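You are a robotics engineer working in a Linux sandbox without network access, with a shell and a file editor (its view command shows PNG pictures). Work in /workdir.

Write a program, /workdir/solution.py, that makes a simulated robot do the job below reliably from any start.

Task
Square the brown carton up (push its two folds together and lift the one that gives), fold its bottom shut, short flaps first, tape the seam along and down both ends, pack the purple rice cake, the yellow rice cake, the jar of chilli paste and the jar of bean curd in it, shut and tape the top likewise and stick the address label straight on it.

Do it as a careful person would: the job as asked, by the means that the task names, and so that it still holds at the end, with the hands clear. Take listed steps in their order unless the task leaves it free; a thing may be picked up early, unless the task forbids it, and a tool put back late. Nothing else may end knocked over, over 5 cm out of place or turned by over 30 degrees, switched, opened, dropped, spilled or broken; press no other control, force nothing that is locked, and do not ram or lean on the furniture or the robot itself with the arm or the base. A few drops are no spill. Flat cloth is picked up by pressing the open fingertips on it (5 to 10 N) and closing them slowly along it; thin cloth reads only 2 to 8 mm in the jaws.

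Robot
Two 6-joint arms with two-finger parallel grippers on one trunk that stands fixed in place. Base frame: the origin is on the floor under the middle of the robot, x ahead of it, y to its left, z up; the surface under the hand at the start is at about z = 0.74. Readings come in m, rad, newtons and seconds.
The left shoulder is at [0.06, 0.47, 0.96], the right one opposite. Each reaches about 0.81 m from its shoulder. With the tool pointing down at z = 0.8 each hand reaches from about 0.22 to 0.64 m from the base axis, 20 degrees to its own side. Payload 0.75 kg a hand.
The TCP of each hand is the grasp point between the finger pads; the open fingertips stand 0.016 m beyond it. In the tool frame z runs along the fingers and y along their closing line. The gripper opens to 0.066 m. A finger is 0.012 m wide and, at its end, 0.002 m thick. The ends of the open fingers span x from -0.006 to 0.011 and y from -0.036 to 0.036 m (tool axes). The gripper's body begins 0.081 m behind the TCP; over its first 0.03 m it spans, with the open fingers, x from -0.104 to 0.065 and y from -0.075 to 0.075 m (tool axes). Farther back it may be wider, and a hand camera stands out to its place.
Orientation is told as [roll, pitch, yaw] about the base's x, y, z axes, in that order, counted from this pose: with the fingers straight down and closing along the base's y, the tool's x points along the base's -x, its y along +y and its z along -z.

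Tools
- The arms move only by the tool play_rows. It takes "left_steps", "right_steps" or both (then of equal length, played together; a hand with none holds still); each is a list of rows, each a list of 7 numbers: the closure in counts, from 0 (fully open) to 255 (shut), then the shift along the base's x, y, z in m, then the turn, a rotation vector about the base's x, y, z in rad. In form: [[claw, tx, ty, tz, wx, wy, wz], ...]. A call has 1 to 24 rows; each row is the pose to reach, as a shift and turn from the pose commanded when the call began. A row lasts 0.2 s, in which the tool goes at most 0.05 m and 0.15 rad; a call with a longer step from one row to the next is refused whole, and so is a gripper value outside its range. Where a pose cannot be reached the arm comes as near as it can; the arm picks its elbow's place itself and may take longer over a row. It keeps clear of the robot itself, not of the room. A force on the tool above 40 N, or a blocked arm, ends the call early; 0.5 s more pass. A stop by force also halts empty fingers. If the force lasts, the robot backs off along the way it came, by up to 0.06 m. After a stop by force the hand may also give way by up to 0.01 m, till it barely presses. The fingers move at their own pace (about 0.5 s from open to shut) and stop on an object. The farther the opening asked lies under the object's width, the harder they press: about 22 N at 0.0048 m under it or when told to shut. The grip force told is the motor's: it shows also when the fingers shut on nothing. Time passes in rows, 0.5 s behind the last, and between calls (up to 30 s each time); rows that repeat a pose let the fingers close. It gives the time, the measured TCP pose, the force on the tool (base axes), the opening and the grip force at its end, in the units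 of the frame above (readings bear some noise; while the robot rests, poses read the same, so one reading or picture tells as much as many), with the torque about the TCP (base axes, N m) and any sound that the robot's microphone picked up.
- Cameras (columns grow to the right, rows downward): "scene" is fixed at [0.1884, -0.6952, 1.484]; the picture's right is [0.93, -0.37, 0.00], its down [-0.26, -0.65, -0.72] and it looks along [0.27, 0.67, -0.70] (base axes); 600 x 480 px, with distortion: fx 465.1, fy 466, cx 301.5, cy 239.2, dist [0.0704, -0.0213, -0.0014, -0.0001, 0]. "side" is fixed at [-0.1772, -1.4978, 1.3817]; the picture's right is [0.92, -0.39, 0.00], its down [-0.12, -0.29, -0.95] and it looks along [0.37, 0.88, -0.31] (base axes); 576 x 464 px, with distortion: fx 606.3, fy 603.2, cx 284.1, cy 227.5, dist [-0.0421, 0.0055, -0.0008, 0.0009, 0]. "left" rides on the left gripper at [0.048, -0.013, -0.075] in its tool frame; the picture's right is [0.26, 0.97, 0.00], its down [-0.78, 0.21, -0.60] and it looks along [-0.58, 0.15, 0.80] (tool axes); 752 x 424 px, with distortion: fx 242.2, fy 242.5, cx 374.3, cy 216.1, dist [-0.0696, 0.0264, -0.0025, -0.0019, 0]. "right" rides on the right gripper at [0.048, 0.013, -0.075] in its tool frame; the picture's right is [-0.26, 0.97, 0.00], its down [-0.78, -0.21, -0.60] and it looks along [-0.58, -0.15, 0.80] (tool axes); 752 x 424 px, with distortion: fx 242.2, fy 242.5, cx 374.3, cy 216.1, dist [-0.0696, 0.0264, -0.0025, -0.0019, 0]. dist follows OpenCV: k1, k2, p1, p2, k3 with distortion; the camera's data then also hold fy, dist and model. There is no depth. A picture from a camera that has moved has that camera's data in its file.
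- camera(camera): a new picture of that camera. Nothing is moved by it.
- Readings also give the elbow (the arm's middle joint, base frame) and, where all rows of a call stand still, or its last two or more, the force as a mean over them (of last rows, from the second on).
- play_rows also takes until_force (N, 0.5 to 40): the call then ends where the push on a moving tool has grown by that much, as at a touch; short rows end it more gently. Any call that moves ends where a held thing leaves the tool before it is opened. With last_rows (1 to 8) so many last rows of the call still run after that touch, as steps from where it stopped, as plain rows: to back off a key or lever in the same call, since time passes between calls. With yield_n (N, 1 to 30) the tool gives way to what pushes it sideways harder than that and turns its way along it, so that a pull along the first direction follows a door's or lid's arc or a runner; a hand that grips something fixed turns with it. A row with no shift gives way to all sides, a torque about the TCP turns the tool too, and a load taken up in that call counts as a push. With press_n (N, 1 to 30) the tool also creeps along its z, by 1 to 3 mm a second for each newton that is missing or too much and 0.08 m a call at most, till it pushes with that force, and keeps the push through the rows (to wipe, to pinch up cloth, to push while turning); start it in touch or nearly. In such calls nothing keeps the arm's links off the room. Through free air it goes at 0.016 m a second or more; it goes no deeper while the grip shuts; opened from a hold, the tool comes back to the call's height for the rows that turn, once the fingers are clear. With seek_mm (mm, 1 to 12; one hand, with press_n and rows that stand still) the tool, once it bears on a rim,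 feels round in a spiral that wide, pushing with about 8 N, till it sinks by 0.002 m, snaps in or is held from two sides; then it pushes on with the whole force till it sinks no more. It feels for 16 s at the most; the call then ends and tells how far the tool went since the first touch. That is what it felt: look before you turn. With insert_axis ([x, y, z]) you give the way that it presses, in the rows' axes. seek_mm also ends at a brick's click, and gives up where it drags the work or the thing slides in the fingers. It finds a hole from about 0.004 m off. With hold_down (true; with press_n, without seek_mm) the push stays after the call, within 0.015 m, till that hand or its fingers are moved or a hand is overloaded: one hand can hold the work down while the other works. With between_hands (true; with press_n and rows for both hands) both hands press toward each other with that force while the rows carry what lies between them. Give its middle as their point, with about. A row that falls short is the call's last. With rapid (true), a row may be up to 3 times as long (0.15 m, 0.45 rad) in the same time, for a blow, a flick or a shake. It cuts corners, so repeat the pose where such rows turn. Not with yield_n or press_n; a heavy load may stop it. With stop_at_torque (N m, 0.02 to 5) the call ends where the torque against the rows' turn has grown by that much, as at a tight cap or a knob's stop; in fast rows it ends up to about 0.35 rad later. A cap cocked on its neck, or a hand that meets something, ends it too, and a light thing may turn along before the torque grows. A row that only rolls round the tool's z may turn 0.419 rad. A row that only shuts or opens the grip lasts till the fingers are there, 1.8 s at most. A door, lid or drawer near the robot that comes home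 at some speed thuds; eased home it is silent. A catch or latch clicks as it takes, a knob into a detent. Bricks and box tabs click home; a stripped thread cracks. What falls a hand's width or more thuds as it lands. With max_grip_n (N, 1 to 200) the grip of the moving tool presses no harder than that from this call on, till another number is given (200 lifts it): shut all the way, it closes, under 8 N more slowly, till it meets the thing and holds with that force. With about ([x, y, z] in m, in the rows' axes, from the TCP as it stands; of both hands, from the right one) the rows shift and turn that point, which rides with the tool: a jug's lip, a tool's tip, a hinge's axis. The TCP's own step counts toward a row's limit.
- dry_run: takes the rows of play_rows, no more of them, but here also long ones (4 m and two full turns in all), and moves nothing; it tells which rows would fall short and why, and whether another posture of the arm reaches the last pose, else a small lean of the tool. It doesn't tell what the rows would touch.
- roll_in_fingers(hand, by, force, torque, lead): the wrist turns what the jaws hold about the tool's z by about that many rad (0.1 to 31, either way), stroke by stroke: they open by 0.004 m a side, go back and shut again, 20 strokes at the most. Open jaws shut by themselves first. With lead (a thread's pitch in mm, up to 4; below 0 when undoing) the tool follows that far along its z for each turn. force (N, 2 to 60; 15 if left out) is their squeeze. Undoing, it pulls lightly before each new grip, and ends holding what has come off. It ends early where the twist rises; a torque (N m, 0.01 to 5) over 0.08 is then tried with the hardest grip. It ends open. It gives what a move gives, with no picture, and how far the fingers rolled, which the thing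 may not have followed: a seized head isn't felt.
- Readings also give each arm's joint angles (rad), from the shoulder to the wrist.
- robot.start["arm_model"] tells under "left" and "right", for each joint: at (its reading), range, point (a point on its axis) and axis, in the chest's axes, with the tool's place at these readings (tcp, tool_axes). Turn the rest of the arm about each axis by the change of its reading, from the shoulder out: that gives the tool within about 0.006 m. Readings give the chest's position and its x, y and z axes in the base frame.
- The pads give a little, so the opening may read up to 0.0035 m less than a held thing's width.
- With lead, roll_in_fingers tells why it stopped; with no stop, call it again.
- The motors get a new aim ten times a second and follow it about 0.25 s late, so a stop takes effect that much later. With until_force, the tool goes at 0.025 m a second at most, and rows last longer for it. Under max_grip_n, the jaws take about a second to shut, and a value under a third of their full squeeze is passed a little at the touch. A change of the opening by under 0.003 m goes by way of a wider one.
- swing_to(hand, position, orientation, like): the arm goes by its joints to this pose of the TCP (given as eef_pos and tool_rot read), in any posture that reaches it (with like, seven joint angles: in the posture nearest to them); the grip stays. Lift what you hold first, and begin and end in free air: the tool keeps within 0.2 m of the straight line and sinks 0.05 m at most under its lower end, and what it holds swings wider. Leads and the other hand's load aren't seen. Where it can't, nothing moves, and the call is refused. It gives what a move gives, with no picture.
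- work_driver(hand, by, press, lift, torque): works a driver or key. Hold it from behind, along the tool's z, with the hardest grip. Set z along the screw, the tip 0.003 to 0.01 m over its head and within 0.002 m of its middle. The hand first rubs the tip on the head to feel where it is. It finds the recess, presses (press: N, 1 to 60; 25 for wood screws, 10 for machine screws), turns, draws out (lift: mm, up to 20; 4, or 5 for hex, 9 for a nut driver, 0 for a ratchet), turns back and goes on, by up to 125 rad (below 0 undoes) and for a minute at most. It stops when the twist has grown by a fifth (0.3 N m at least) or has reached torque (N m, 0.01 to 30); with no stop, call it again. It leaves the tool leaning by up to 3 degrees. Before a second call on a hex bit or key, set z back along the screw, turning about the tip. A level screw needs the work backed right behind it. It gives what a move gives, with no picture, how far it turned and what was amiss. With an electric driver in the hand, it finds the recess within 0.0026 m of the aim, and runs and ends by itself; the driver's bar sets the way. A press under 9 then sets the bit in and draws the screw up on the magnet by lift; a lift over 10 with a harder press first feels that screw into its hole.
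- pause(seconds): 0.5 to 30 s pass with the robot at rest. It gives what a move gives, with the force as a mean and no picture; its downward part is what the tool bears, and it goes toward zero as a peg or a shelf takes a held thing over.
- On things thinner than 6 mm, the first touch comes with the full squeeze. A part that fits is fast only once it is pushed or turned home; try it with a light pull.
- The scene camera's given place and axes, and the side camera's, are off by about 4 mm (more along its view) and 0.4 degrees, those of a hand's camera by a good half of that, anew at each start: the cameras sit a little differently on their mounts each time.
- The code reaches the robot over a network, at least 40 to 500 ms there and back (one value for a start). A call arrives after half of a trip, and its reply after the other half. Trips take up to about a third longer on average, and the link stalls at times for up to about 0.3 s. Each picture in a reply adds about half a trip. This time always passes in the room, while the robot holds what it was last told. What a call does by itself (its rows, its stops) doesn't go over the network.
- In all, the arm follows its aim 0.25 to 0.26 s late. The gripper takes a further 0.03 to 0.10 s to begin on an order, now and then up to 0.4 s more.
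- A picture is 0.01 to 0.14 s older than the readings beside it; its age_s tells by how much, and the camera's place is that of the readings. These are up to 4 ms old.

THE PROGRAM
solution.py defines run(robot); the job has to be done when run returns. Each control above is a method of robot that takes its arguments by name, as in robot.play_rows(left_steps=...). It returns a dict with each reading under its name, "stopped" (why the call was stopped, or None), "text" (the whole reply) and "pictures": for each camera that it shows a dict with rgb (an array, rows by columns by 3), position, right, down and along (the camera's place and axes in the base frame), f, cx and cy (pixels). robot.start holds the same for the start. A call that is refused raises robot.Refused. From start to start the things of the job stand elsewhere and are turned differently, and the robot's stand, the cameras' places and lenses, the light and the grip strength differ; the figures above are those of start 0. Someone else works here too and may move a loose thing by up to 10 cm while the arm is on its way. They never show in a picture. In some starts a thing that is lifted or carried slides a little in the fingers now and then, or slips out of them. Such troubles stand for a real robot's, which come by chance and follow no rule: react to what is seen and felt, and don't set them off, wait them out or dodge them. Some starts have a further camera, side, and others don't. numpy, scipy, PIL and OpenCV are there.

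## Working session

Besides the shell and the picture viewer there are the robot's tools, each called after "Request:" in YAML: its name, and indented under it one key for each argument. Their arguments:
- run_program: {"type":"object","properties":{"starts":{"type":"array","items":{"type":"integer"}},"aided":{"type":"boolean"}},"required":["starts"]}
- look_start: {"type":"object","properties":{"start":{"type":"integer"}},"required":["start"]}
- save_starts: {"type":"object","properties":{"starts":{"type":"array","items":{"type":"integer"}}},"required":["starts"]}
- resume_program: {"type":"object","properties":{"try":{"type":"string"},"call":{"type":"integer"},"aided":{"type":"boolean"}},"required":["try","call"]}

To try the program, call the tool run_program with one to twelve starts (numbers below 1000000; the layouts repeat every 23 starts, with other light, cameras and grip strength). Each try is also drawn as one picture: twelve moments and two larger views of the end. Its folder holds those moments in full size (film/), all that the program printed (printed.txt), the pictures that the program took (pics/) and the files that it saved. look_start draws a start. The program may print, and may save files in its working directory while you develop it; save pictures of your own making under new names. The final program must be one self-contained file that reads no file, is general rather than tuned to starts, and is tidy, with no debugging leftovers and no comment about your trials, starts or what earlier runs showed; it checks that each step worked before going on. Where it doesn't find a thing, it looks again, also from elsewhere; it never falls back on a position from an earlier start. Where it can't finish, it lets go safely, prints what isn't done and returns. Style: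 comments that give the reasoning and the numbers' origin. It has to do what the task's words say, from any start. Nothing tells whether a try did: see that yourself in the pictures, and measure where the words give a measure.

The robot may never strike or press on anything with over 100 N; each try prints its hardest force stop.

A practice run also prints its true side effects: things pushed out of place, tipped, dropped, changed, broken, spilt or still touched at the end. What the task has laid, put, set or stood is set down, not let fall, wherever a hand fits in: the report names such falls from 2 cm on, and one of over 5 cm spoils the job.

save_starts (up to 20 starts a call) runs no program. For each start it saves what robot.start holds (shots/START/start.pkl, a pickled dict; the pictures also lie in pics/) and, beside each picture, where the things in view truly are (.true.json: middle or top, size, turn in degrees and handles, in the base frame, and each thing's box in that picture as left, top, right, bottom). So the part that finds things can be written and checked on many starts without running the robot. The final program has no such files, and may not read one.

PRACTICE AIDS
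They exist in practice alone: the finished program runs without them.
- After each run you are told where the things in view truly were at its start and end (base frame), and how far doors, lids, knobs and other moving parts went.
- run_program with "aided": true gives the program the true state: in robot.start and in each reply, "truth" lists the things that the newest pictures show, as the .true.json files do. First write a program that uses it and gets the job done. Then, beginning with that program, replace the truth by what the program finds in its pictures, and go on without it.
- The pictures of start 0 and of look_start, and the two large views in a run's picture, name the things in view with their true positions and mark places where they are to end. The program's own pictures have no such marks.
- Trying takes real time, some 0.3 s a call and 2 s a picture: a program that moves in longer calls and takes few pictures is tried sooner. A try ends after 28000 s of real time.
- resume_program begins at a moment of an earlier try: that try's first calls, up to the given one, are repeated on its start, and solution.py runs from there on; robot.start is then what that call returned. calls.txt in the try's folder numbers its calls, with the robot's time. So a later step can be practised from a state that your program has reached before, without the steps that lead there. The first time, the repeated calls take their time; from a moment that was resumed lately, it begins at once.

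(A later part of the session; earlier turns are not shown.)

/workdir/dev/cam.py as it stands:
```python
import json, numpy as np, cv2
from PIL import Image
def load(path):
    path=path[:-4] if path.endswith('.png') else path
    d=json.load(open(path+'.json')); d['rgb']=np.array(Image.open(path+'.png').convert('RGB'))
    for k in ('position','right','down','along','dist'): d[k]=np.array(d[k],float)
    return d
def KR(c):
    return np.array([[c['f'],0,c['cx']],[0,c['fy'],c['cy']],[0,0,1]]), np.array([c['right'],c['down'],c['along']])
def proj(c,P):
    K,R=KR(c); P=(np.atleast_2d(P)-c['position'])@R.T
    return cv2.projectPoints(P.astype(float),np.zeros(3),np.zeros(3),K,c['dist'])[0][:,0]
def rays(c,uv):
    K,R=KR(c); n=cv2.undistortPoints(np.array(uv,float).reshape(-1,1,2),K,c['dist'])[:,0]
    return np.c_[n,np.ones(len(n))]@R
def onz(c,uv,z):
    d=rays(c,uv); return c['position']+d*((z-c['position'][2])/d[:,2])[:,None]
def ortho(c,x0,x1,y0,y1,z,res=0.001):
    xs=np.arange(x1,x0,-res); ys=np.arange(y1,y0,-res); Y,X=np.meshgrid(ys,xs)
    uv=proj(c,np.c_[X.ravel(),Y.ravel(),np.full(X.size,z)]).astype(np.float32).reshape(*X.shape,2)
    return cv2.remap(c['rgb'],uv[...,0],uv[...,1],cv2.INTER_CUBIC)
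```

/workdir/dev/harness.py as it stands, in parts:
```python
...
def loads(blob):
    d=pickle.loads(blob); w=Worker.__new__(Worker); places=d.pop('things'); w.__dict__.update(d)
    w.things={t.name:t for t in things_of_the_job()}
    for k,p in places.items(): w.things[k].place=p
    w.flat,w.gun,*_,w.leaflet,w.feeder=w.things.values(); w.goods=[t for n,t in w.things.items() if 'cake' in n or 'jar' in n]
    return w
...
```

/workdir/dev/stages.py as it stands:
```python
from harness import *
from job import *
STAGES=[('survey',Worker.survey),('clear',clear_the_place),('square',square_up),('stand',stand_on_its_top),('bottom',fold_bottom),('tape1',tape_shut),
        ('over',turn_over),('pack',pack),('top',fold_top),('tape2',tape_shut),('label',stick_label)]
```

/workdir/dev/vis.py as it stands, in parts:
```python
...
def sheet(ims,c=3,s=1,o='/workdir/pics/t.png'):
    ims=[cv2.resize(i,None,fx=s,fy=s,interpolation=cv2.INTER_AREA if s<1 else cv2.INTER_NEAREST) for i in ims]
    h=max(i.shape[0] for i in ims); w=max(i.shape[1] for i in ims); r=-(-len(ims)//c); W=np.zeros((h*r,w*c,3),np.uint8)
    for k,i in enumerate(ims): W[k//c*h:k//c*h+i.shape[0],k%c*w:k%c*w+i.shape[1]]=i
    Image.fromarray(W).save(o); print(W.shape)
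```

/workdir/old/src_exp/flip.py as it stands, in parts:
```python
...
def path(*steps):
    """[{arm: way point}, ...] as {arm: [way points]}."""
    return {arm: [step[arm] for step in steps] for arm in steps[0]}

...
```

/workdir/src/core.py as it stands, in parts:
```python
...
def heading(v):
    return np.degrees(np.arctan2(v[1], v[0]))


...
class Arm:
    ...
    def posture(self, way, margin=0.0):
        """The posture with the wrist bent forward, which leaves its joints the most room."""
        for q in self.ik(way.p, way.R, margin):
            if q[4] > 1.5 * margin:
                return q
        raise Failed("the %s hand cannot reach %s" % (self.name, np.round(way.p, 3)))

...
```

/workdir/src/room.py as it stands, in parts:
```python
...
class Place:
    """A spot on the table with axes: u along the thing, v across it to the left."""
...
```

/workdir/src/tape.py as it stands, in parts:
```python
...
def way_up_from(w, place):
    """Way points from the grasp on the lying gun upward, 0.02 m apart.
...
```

View /workdir/pics/t1.png

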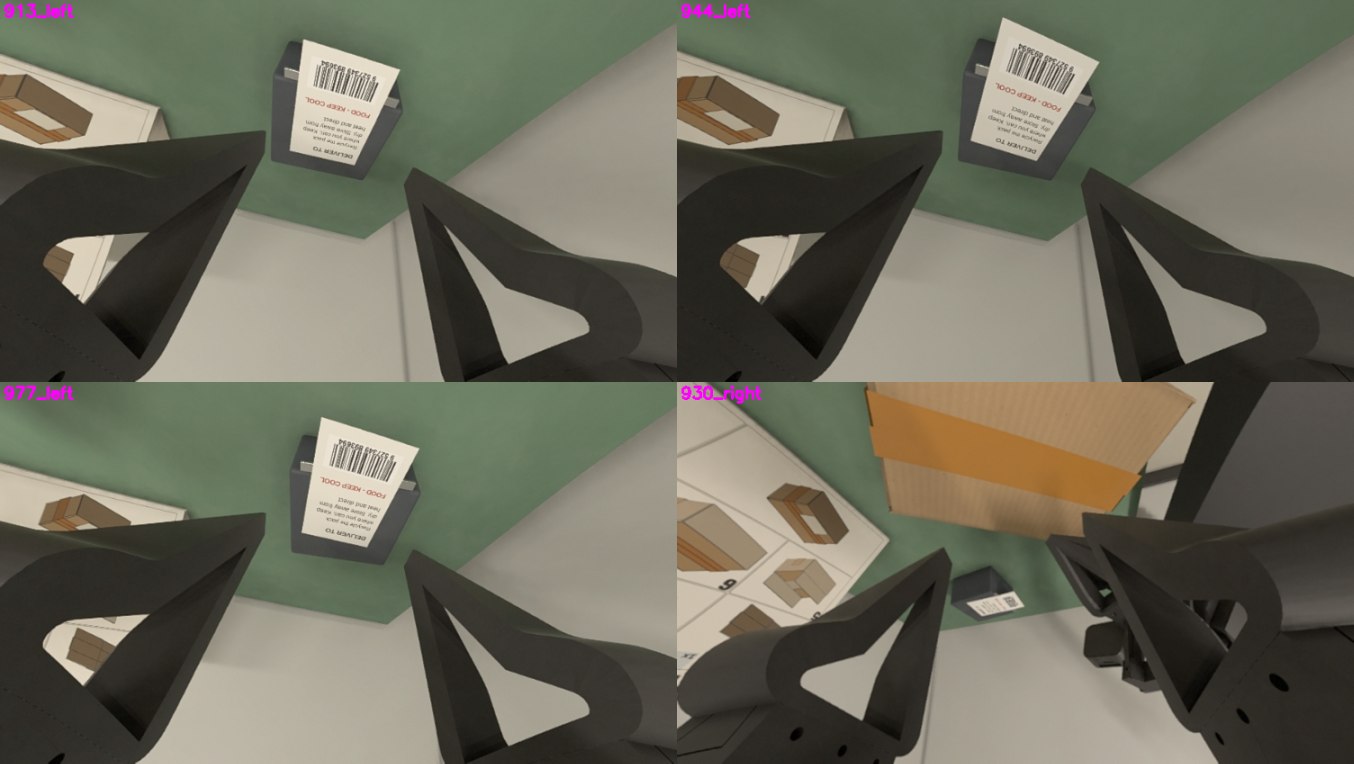

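```bash
cd /workdir && for d in runs/08[0458]_start*; do if grep -q take_label $d/trace.txt; then echo -n "${d:5} "; grep -E "find label feeder|take_label:4[45] l" $d/trace.txt | tail -n +2 | sed -E 's/^ *[0-9]+ (#[0-9]+ )?//; s/find label feeder/F/; s/take_label:4. l//; s/ +/ /g' | tr '\n' ';' | cut -c1-400; echo; fi; done
```

```text
080_start15 F [0.56 0.22 0.3 ] err 1,2,-1 191/0.88;

080_start17 F [ 0.57 0.29 13.87] err -1,1,1 193/0.89;

080_start18 F [ 0.6 0.24 15.19] err -2,-4,-2 202/0.87;

080_start19 F [0.57 0.28 0.89] err 0,0,1 194/0.87;

084_start27 F [0.46 0.33 1.57] err -14,8,2 482/0.80;F [0.47 0.33 4.82] err -1,2,5 185/0.87;

084_start30 F [ 0.46 0.28 -27.23] err 3,0,2 197/0.88;F [ 0.46 0.28 -27.25] err 3,-1,2 202/0.88;F [ 0.46 0.28 -27.28] err 2,-1,2 201/0.88;

084_start31 F [0.53 0.27 6. ] err -4,-1,1 210/0.88;

084_start33 F [ 0.51 0.25 23.22] err -3,-3,-1 201/0.88;

084_start34 F [0.52 0.35 6.38] err 2,6,0 202/0.88;

085_start29 F [ 0.57 0.27 -14.38] err 0,-1,1 201/0.88; p534.2,280.1,815.3 e-2,-2,-1 F-2,1,1 w30; p537.3,282.7,814.5 e1,1,-2 F-2,1,1 w30; p540.0,281.3,820.7 e4,-1,5 F-8,2,8 w0;

085_start38 F [0.56 0.22 0.69] err 1,2,-0 192/0.87; p523.6,224.7,815.5 e0,1,-1 F-1,0,0 w30; p526.9,223.1,823.6 e3,-1,8 F-12,7,13 w3;

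085_start39 F [0.52 0.29 2.04] err 3,0,2 194/0.86;F [0.52 0.28 1.43] err 2,-4,1 208/1.00; p478.1,281.0,815.7 e0,1,0 F-1,1,2 w30; p479.5,278.8,818.1 e2,-1,2 F-4,2,5 w0;

085_start40 F [ 0.57 0.28 13.63] err -4,-1,1 203/0.88; p529.0,276.4,815.5 e-1,1,-1 F-1,1,1 w30; p530.0,276.0,817.6 e0,1,2 F-10,4,9 w3;

085_start44 F [ 0.55 0.27 -25.16] err 0,2,1 192/0.88; p512.4,289.5,816.7 e0,1,1 F-1,1,1 w30; p517.6,285.4,825.3 e5,-4,9 F-5,1,8 w0;

085_start46 F [ 0.61 0.25 22.85] err -3,0,1 193/0.86; p579.4,237.0,816.6 e1,5,1 F-3,2,2 w29; p580.4,232.4,816.8 e2,0,1 F-3,2,1 w29; p577.8,231.6,814.8 e-1,0,-1 F-2,3,1 w29; p579.0,232.9,823.0 e1,1,7 F-8,6,11 w1;

085_start47 F [0.51 0.29 4.09] err 0,0,4 141/0.87; p476.8,285.1,814.3 e1,3,-2 F-1,1,2 w30; p476.7,284.1,814.1 e1,2,-2 F0,1,-2 w30; p476.6,281.1,819.2 e1,-1,3 F0,-2,-1 w30; p475.8,281.4,817.4 e0,-1,1 F1,0,1 w30; p475.5,281.3,816.3 e0,-1,0 F0,0,1 w0;

085_start48 F [ 0.43 0.15 -8.28] err -4,-5,4 103/0.50;F NOT FOUND [ 0.431 0.154 -12. ];F [ 0.43 0.17 -10.77] err -5,15,1 266/0.86;F [ 0.43 0.15 -12.96] err 1,-3,-1 189/0.81; p377.0,146.8,812.5 e-17,-13,-3 F-10,0,2 w31;F NOT FOUND [ 0.432 0.154 -11. ];F [ 0.43 0.17 -10.14] err -7,16,1 261/0.81;F NOT FOUND [ 0.432 0.154 -11. ];F [ 0.42 0.17 -10.31] err -8,16,1 257/0.82;F [ 0.43 0.15 -12.72] err 0,-3,-2 180/0.78

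088_start36 F [0.54 0.33 9.81] err -4,6,1 196/0.87; p498.5,320.5,814.7 e0,1,-1 F0,2,2 w30; p501.6,320.4,818.8 e3,1,3 F-6,2,8 w2;F [0.53 0.32 4.27] err -4,3,1 208/0.89; p491.5,316.3,816.4 e0,0,0 F-1,1,2 w30; p492.2,314.9,816.5 e0,-1,0 F-2,0,1 w0;F [0.53 0.32 4.2 ] err -4,3,1 202/0.88; p493.2,317.0,817.4 e1,0,1 F-1,1,1 w30; p495.7,316.4,820.2 e3,0,4 F-8,2,6 w2;

088_start42 F [0.56 0.28 0.45] err -4,0,0 188/0.88; p524.0,283.1,815.5 e0,-1,-1 F-2,0,1 w30; p527.5,282.7,823.3 e3,-2,7 F-10,4,11 w0;

088_start45 F [ 0.53 0.22 -5.79] err 2,-7,-5 181/0.87; p485.8,227.8,814.4 e-1,1,-2 F-2,1,0 w30; p490.2,223.8,824.0 e4,-3,8 F-7,3,10 w0;

088_start50 F [0.47 0.33 5.38] err -4,6,4 186/0.87; p429.8,327.7,816.1 e1,1,0 F-1,2,0 w30; p432.4,327.2,822.7 e4,0,7 F-14,4,16 w2;
```

View /workdir/pics/t.png

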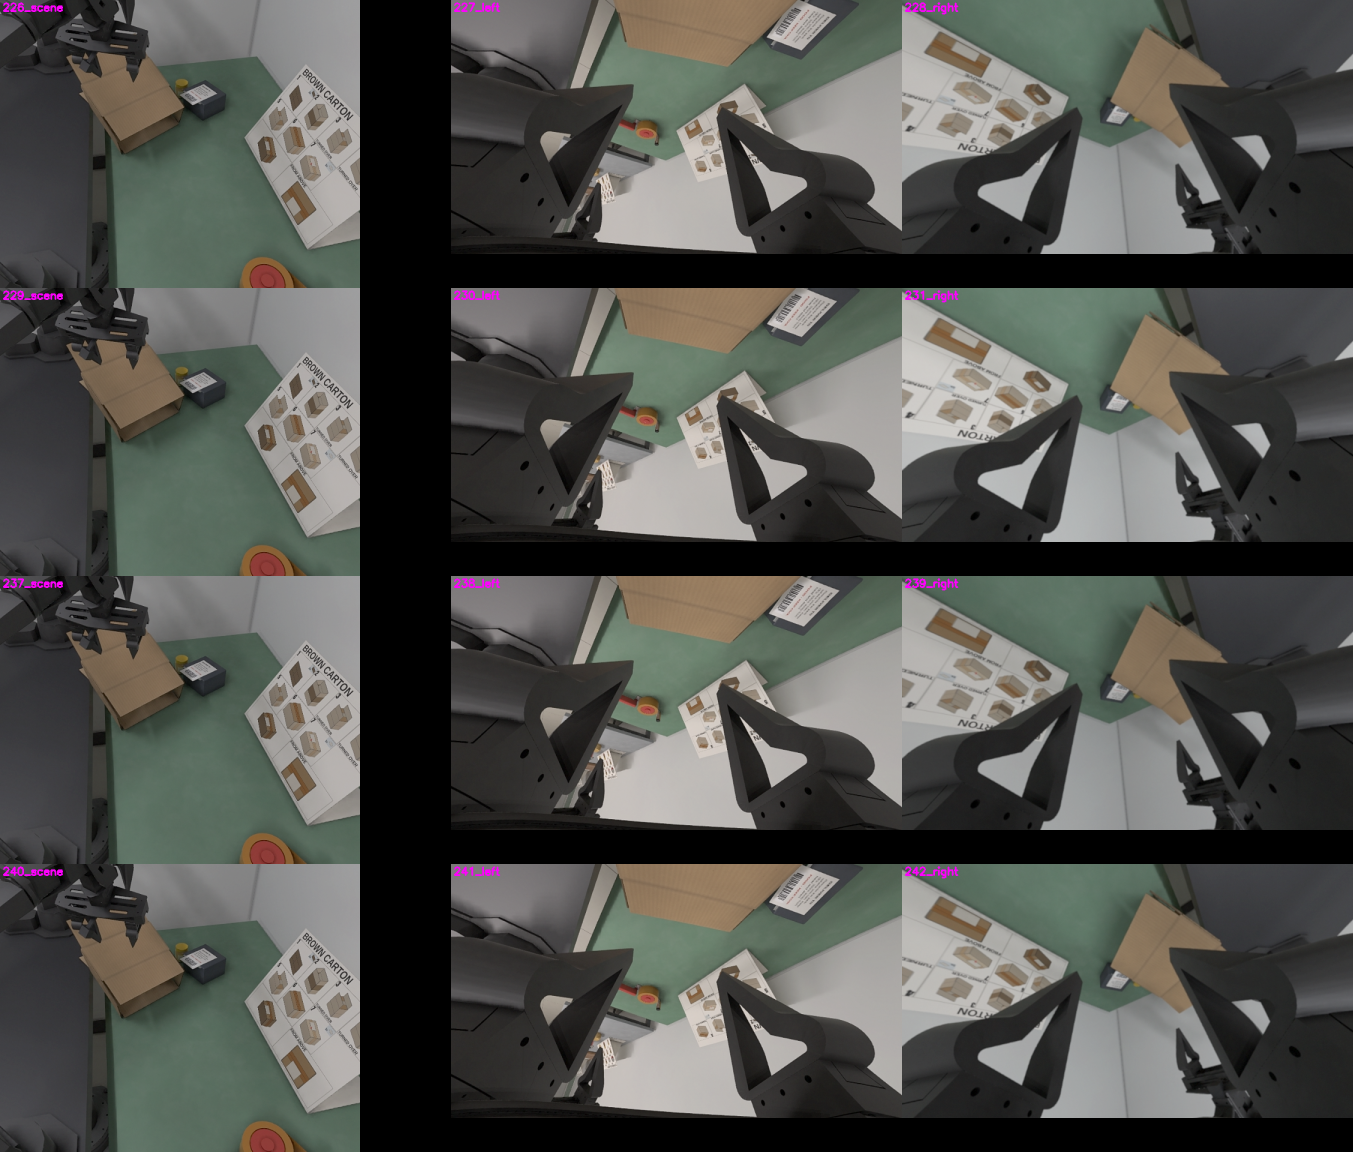

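```bash
cd /workdir && sed -n '/done over/,/FAILED/p' runs/088_start53/trace.txt | cut -c1-150 | sed -n '18,42p'; python3 dev/show.py 088_53 | tr ' ' '\n' | awk '$1+0>425 && $1+0<470' | tr '\n' ' '; echo; sed -n '/done bottom/,$p' runs/088_start48/trace.txt | cut -c1-150 | grep -v let_go | head -40
```

```text
 908 #408 put_in:19 l p387.3,-8.0,776.1 e1,-1,3 F0,1,1 w50
 910 #409 put_in:24 l p386.5,-6.9,772.0 e0,0,-1 F0,0,0 w61
 913 #410 put_in:26 l p415.1,10.2,980.9 e3,1,-4 F0,-1,-2 w61
 918 #411 pick:110 l p300.4,461.6,828.5 e-3,-4,0 F0,1,1 w66
 918 find yellow rice cake NOT FOUND [  0.296   0.46  237.   ]
 926 #414 find_again:273 l p302.9,462.3,740.3 e3,2,0 F0,2,-2 w66
 926 find yellow rice cake [ 0.28  0.43 59.05] err -14,-27,2 167/1.00
 936 #418 pick:110 l p283.9,439.2,827.0 e-1,1,-2 F1,0,1 w66
 936 find yellow rice cake NOT FOUND [  0.296   0.46  237.   ]
 942 #420 find_again:273 l p302.1,433.5,741.3 e2,0,1 F0,1,-2 w66
 942 find yellow rice cake [ 0.28  0.44 58.52] err -20,-25,2 163/1.00
 950 #423 pick:110 l p278.1,439.4,826.6 e-1,-1,-2 F0,0,2 w66
 950 find yellow rice cake NOT FOUND [  0.296   0.46  237.   ]
 956 #425 find_again:273 l p300.6,436.2,741.6 e1,1,2 F-1,1,-2 w66
 956 find yellow rice cake [ 0.28  0.44 58.71] err -20,-24,2 166/1.00
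 964 #428 pick:110 l p277.9,441.1,828.6 e-1,0,0 F-1,0,1 w66
 964 find yellow rice cake NOT FOUND [  0.296   0.46  237.   ]
 971 #430 find_again:273 l p300.8,436.6,741.2 e1,1,1 F0,0,-2 w66
 971 find yellow rice cake [ 0.28  0.43 58.82] err -20,-26,2 166/1.00
 979 #433 pick:110 l p277.9,438.0,826.9 e-1,-2,-2 F-1,0,2 w66
 979 find yellow rice cake NOT FOUND [  0.296   0.46  237.   ]
 986 #435 find_again:273 l p299.6,434.5,743.1 e0,0,3 F0,0,-1 w66
 986 find yellow rice cake [ 0.28  0.44 58.76] err -20,-24,2 164/1.00
 986 (pick:129) the yellow rice cake could not be gripped
 986 FAILED in pack  pack:43 goods:129
427s 428l 429r 435s 436l 437r 440l 453l 457s 458l 461l 463s 464l 466l 468s 469l 
 406 done bottom
 411 #265 stand_back:280 l p379.0,-67.6,917.6 e1,1,1 F1,-2,0 w66 | r p378.7,-70.1,913.0 e0,-1,-4 F-3,-2,-3 w66
 411 carton [ 0.384 -0.055] [-29.   2.  90.  90.  52.  52.] 424/0.96 true u-3 v-7 yaw-1 tilt90 bbf=53 bw=92 fbf=53 ftf=2 lbf=92 ltf=0 lw=88 rbf=95 rw=
 411 carton [ 0.384 -0.052] [-29.   2.  90.  90.  52.  54.] 588/0.87 true u-2 v-9 yaw-1 tilt90 bbf=53 bw=92 fbf=53 ftf=2 lbf=92 ltf=0 lw=88 rbf=95 rw=
 424 #270 take_gun:37 r p468.5,-505.5,846.9 e-1,2,-2 F1,0,0 w60
 424 find tape gun [ 0.47 -0.5  -8.1 ] err -5,-7,-1 104/0.75
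 442 #274 take_gun:37 r p444.6,-513.8,847.0 e0,0,-2 F1,0,1 w60
 442 find tape gun [ 0.47 -0.49 -6.06] err -6,1,1 92/0.78
 442 #275 take_gun:42 r p444.6,-513.8,847.0 e0,0,-2 F1,0,1 w60
 442 FAILED in tape1 Failed('the right hand cannot reach [ 0.432 -0.508  0.829]') tape:275 tape:42 core:243
 442  l p378.7,-69.2,923.5 e0,0,6 F1,-1,0 w66 | r p444.6,-513.8,847.0 e0,0,-2 F1,0,1 w60
 442 bbf=53 bw=92 fbf=53 lbf=92 ltf=0 lw=88 rbf=95 rw=88
 456 #283 stand_back:280 l p381.1,-52.0,915.5 e-2,0,-1 F2,-4,2 w66 | r p383.5,-53.4,913.9 e0,-2,-3 F-2,-2,-3 w66
 456 carton [ 0.383 -0.052] [-29.   2.  90.  90.  52.  52.] 438/0.95 true u-2 v-9 yaw-1 tilt90 bbf=53 bw=92 fbf=53 ftf=2 lbf=92 ltf=0 lw=88 rbf=95 rw=
 456 carton [ 0.382 -0.052] [-29.   2.  90.  90.  53.  54.] 611/0.87 true u0 v-8 yaw-1 tilt90 bbf=53 bw=92 fbf=53 ftf=2 lbf=92 ltf=0 lw=88 rbf=95 rw=8
 468 #288 take_gun:37 r p442.6,-508.6,845.4 e-2,-1,-4 F1,-1,2 w60
 468 find tape gun [ 0.47 -0.5  -7.35] err -7,-4,-0 102/0.78
 468 #289 take_gun:42 r p442.6,-508.6,845.4 e-2,-1,-4 F1,-1,2 w60
 468 FAILED in tape1 Failed('the right hand cannot reach [ 0.437 -0.508  0.839]') tape:275 tape:42 core:243
 468  l p380.4,-49.8,915.3 e-3,2,-2 F1,-2,2 w66 | r p442.6,-508.6,845.4 e-2,-1,-4 F1,-1,2 w60
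 468 bbf=53 bw=92 fbf=53 lbf=92 ltf=0 lw=88 rbf=95 rw=88
 485 #298 stand_back:280 l p384.5,-51.4,915.9 e3,0,-1 F2,-2,2 w66 | r p379.7,-52.5,912.1 e-2,-1,-5 F-2,-2,-2 w66
 485 carton [ 0.383 -0.052] [-29.   2.  90.  90.  52.  52.] 432/0.93 true u-1 v-9 yaw-1 tilt90 bbf=53 bw=92 fbf=53 ftf=2 lbf=92 ltf=0 lw=88 rbf=95 rw=
 485 carton [ 0.383 -0.05 ] [-29.   2.  90.  90.  53.  54.] 596/0.87 true u-1 v-11 yaw-1 tilt90 bbf=53 bw=92 fbf=53 ftf=2 lbf=92 ltf=0 lw=88 rbf=95 rw
 495 #303 take_gun:37 r p440.2,-512.9,846.4 e-3,-2,-3 F2,1,1 w60
 495 find tape gun [ 0.47 -0.49 -6.95] err -6,0,0 95/0.78
 497 #305 take_gun:42 r p421.5,-507.1,816.8 e-4,-2,-2 F0,0,1 w60
 498 #306 take_gun:42 r p426.5,-504.2,818.9 e1,1,0 F-2,0,0 w60
 498 find tape gun [ 0.47 -0.49 -6.29] err -8,-1,1 125/0.87
 498 #307 take_gun:46 r p426.5,-504.2,818.9 e1,1,0 F-2,0,0 w60
 498 FAILED in tape1 Failed('the right hand cannot reach [ 0.424 -0.506  0.812]') tape:275 tape:46 core:243
 498  l p383.1,-51.3,916.4 e2,0,-1 F1,-1,1 w66 | r p426.5,-504.2,818.9 e1,1,0 F-2,0,0 w60
 498 bbf=53 bw=92 fbf=53 lbf=92 ltf=0 lw=88 rbf=95 rw=88
```

```bash
cd /workdir && python3 dev/show.py 088_53 453 458 461 -k -c 2 -s 0.8; cat > /tmp/g.py <<'E'
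import sys,pickle; sys.path[:0]=['/workdir/dev','/workdir/src']
from harness import *
from job import *
marks=pickle.load(open('/workdir/runs/088_start48/marks.pkl','rb')); w=loads(marks['bottom'][1]); r=w.right
print(w.gun.place.values)
for yaw in (-12,-9,-8,-7,-6,-5,-3,0,3,6,10,20,30):
    ways=way_up_from(w,Place(0.47,-0.495,yaw)); print(yaw,*[np.degrees(r.posture(ways[k])[3:]).round() for k in (0,2,5)],round(heading(ways[0].R[:,2])-yaw))
E
python3 /tmp/g.py; grep -h "find tape gun" runs/08[458]*/trace.txt | awk '{print $0}' | grep -v NOT | sed -E 's/.*\[ *([^]]*)\].*/\1/' | awk '{printf "%.2f,%.2f,%d\n",$1,$2,$3}' | sort -u | awk 'NR%6==0' | tr '\n' ' '
```

```text
(1017, 1204, 3)
[ 0.494 -0.491 -2.093]
-12 [-164.   24.   -6.] [-163.   29.   -7.] [-163.   33.   -8.] 0
-9 [-165.   23.   -6.] [-164.   28.   -7.] [-163.   33.   -8.] -3
-8 [-168.   23.   -5.] [-167.   28.   -6.] [-166.   33.   -7.] -3
-7 [-163.   23.   -7.] [-162.   28.   -7.] [-161.   33.  -10.] -6
-6 [166.  23.   6.] [165.  28.   6.] [164.  33.   8.] 6
-5 [164.  23.   7.] [163.  28.   7.] [161.  33.   9.] 6
-3 [165.  23.   6.] [164.  28.   7.] [164.  33.   8.] 3
0 [164.  23.   7.] [164.  28.   7.] [164.  33.   8.] 0
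3 [156.  23.  10.] [155.  28.  11.] [156.  33.  12.] 0
6 [148.  23.  14.] [147.  29.  14.] [148.  34.  16.] 0
10 [138.  24.  18.] [137.  29.  19.] [138.  35.  21.] 0
20 [113.  26.  30.] [114.  32.  29.] [117.  40.  30.] 0
30 [92. 30. 39.] [95. 37. 37.] [100.  45.  37.] 0
0.43,-0.42,9 0.44,-0.39,2 0.44,-0.42,16 0.44,-0.47,8 0.45,-0.42,17 0.45,-0.47,4 0.46,-0.39,23 0.46,-0.43,23 0.46,-0.47,15 0.46,-0.48,20 0.47,-0.39,22 0.47,-0.43,8 0.47,-0.49,29 0.48,-0.40,13 0.48,-0.49,29 0.49,-0.41,13 0.49,-0.47,36 0.49,-0.49,28 0.51,-0.52,-4 0.52,-0.48,15 0.54,-0.40,14 0.59,-0.47,25 0.64,-0.51,-23 0.72,-0.49,60 
```

View /workdir/pics/t.png

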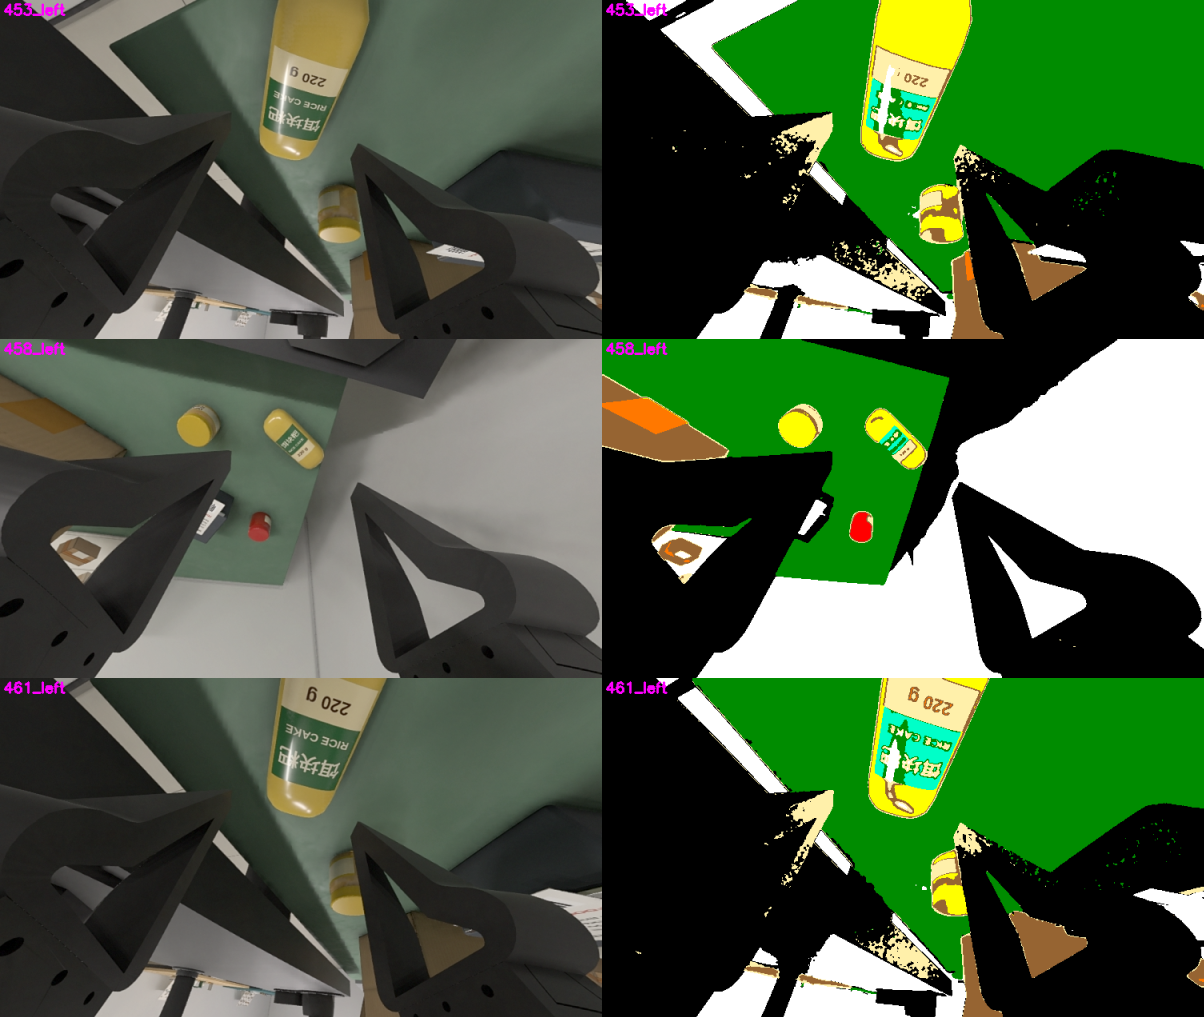

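```bash
cd /workdir && cat dev/res.sh dev/watch.py | head -70; for d in runs/08[58]_start*; do echo -n "${d:5} "; grep -E "bend_short_flaps:13[0-9] .*" $d/trace.txt | grep -v "e.*F.*\(go\)" | sed -E 's/^ *[0-9]+ #[0-9]+ bend_short_flaps:([0-9]+) l p[^ ]+ (e[^ ]+ F[^ ]+) w[0-9]+ \| r p[^ ]+ (e[^ ]+ F[^ ]+) w.*/\1 \2|\3/' | grep -v "^130" | head -2 | tr '\n' ';'; echo; done
```

```text
#!/bin/bash
# res.sh RUN_START stage_done until [tries]: writes the stub for a resumed run and prints the call number
cat > /workdir/solution.py <<F
import sys; sys.path.insert(0,'/workdir/dev')
from watch import *
def run(robot):
    watch()
    run_stages(robot,STAGES,Worker,resume=('runs/${1/_/_start}','$2'),until='$3',tries=${4:-1})
F
grep -o "$2@[0-9]*" /workdir/runs/${1/_/_start}/printed.txt
"""extra logging against the truth"""
from stages import *
import tape, harness
def watch(stroke=True):
    al=tape.Stroke.align
    def align(s,w,rolling=False):
        lk=w.look; got=[]; w.look=lambda *a: got.append(lk(*a)) or got[-1]
        pre=dict(carton=copy.deepcopy(w.carton),p=w.right.p,R=w.right.R,point=w.right.goal.point,in_hand=s.in_hand.copy(),rolling=rolling,lp=w.left.p,lR=w.left.R)
        try: return align2(s,w,rolling)
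        finally:
            del w.look; P=true_carton(w)
            dump('align',dict(pre,views=[slim(v) for v in got[0]],gun=true_gun(w),true=P and P.values,angles=angles()))
    def align2(s,w,rolling=False):
        r0=s.roller.copy(); here=lambda: w.right.point(w.right.goal.point+s.roller-r0); before=here(); r=al(s,w,rolling); t=true_roller(w)
        loc=lambda p: w.carton.place.local(p)-Z*w.carton.rim
        trace('align'+'R'*rolling,'moved',mm(loc(here())-loc(before)),'left over',t and mm(t[0]-loc(here())),'true',t and (mm(t[0]),t[2])); return r
    gb=tape.gap_between_flaps
    def gap(view,carton):
        r=gb(view,carton); P=true_carton(type('W',(),dict(carton=carton))); trace('gap',mm([r]),'true carton off',P and mm(carton.place.local(P.at(-0.08))-vec(-0.08,0,0))); return r
    tape.gap_between_flaps=gap
    tape.Stroke.align=align
    bs=tape.bare_spots
    def bare(w):
        b=bs(w); (log if b else trace)('bare',[mm(x) for x in b]); return b
    tape.bare_spots=bare
    mv=Robot.move
    def watched(w,paths,**k):
        r=mv(w,paths,**k); c=caller()
        if stroke and c.startswith(('lay_','roll_on')) and w.right in listed(paths) and w.right.goal.push.any() and traceback.extract_stack()[-2].name!='bear' and not c.startswith('lay_far'):
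            w.look(); t=true_roller(w); trace('   true',c,t and (mm(t[0]),t[1].round(),t[2]),'w%.1f'%(w.right.width*1e3),now('brown carton') and (mm(now('brown carton')['centre']),now('brown carton')['tilt']),'')
        return r
    Robot.move=watched
    import label
    sl=label.see_label
    def see(w,shape,spread,views):
        r=sl(w,shape,spread,views); t=now('address label'); P=true_carton(w)
        log('label',None if r is None else (mm(r[:3] if len(r)>3 else r[:2]),(r[3:] if len(r)>3 else r[2:]).round()),'true',t and P and (mm(P.local(vec(*t['centre']))-Z*w.carton.rim),round(wrap(t['yaw']-P.yaw,180)),t['tilt'])); return r
    label.see_label=see
085_start29 
085_start36 
085_start37 
085_start38 
085_start39 
085_start40 
085_start43 
085_start44 
085_start46 
085_start47 
085_start48 
085_start53 
088_start36  298 #168 bend_short_flaps:130 l p379.1,71.8,985.8 e0,0,-1 F0,-1,1 w10; 298 #169 bend_short_flaps:130 r p385.0,-218.2,984.8 e-1,0,-2 F1,1,-2 w10;
088_start37 139 e9,8,-1 F-3,8,1|e3,-7,-5 F-3,-7,0;139 e27,27,-6 F-2,13,0|e15,-17,4 F-5,-15,10;
088_start41 139 e7,5,-2 F-3,9,1|e5,-7,-3 F-2,-8,1;139 e8,6,-2 F-3,9,2|e6,-10,-3 F-2,-7,2;
088_start42 139 e3,4,-1 F-1,7,1|e5,-6,-2 F-2,-7,1;139 e5,5,0 F-2,7,2|e6,-8,-1 F-2,-6,4;
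088_start43 139 e7,5,0 F-3,8,1|e5,-7,-1 F-2,-7,1;139 e6,5,0 F-3,8,4|e7,-7,-2 F-2,-7,4;
088_start45 139 e3,3,-1 F-4,8,1|e5,-4,-1 F-2,-5,1;139 e3,4,-1 F-3,7,3|e6,-6,-2 F-2,-6,2;
088_start47 139 e5,6,0 F-3,8,1|e3,-3,-1 F-2,-6,1;139 e5,6,-1 F-4,8,4|e4,-6,-2 F-2,-6,3;
088_start48  340 #233 bend_short_flaps:130 r p399.2,-233.9,984.1 e-1,0,-2 F0,-1,-2 w9;139 e3,2,0 F-3,7,1|e3,-6,-1 F-3,-6,1;
088_start49  300 #192 bend_short_flaps:130 r p395.5,-223.6,983.8 e-1,2,-2 F3,1,1 w10; 300 #193 bend_short_flaps:130 l p406.6,68.4,982.0 e-1,0,-4 F4,-3,1 w10;
088_start50 139 e4,6,-3 F-3,8,0|e6,-9,-3 F-2,-9,2;139 e6,6,-1 F-2,6,3|e6,-8,-1 F-2,-6,4;
088_start51  308 #179 bend_short_flaps:130 r p388.3,-212.1,984.4 e-2,0,-3 F-2,-2,-1 w10; 309 #180 bend_short_flaps:130 r p390.0,-211.2,988.2 e0,1,1 F-2,-1,-1 w10;
088_start53  448 #209 bend_short_flaps:130 r p404.2,-211.6,989.1 e1,0,3 F-1,0,-1 w9;139 e5,4,1 F-3,8,0|e6,-5,2 F-3,-5,1;
```

```bash
cd /workdir && python3 dev/show.py 088_51 | tail -c 260; python3 dev/show.py 088_41 | tail -c 200; python3 - <<'E'
import glob,cv2,numpy as np,sys
sys.path[:0]=['/workdir/dev']
from vis import sheet
ims=[]
for r,k in (('088_start51',(8,)),('088_start41',(10,11)),('080_start21',(11,)),('076_start1',(11,)),('072_start4',(11,))):
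    fs=sorted(glob.glob('/workdir/runs/%s/film/*'%r)); 
    if r=='088_start51': print([f.split('/')[-1] for f in fs])
    for i in k: ims.append(cv2.imread(fs[min(i,len(fs)-1)])[...,::-1])
sheet([(255*(i/255)**0.7).astype(np.uint8) for i in ims],3,0.7)
E
```

```text
295s 296l 299s 300l 305s 307s 309s 315s 317s 322s 323s 324l 329s 332s 340s 349s 351s 355s 357s 361s 363s 368s 369l 370r 379s 380l 381r 384r 387s 388r 390r 392s 393r 395r 397s 398r 400s 401r 403s 404r 410r 412r 414r 415s 416l 417r 424s 425l 426r 427s 428l 429r
307r 318s 319l 320r 328s 329l 330r 344s 345l 346r 356s 357l 358r 370s 371l 372r 375r 378r 392s 393l 394r 402s 403l 404r 424s 425l 426r 429r 430s 431l 432r 439s 440l 441r 461s 462l 463r 464s 465l 466r
['00_0s.png', '01_74s.png', '02_152s.png', '03_256s.png', '04_401s.png', '05_473s.png', '06_489s.png', '07_540s.png', '08_580s.png', '09_645s.png', '10_673s.png', '11_692s.png']
(560, 1344, 3)
```

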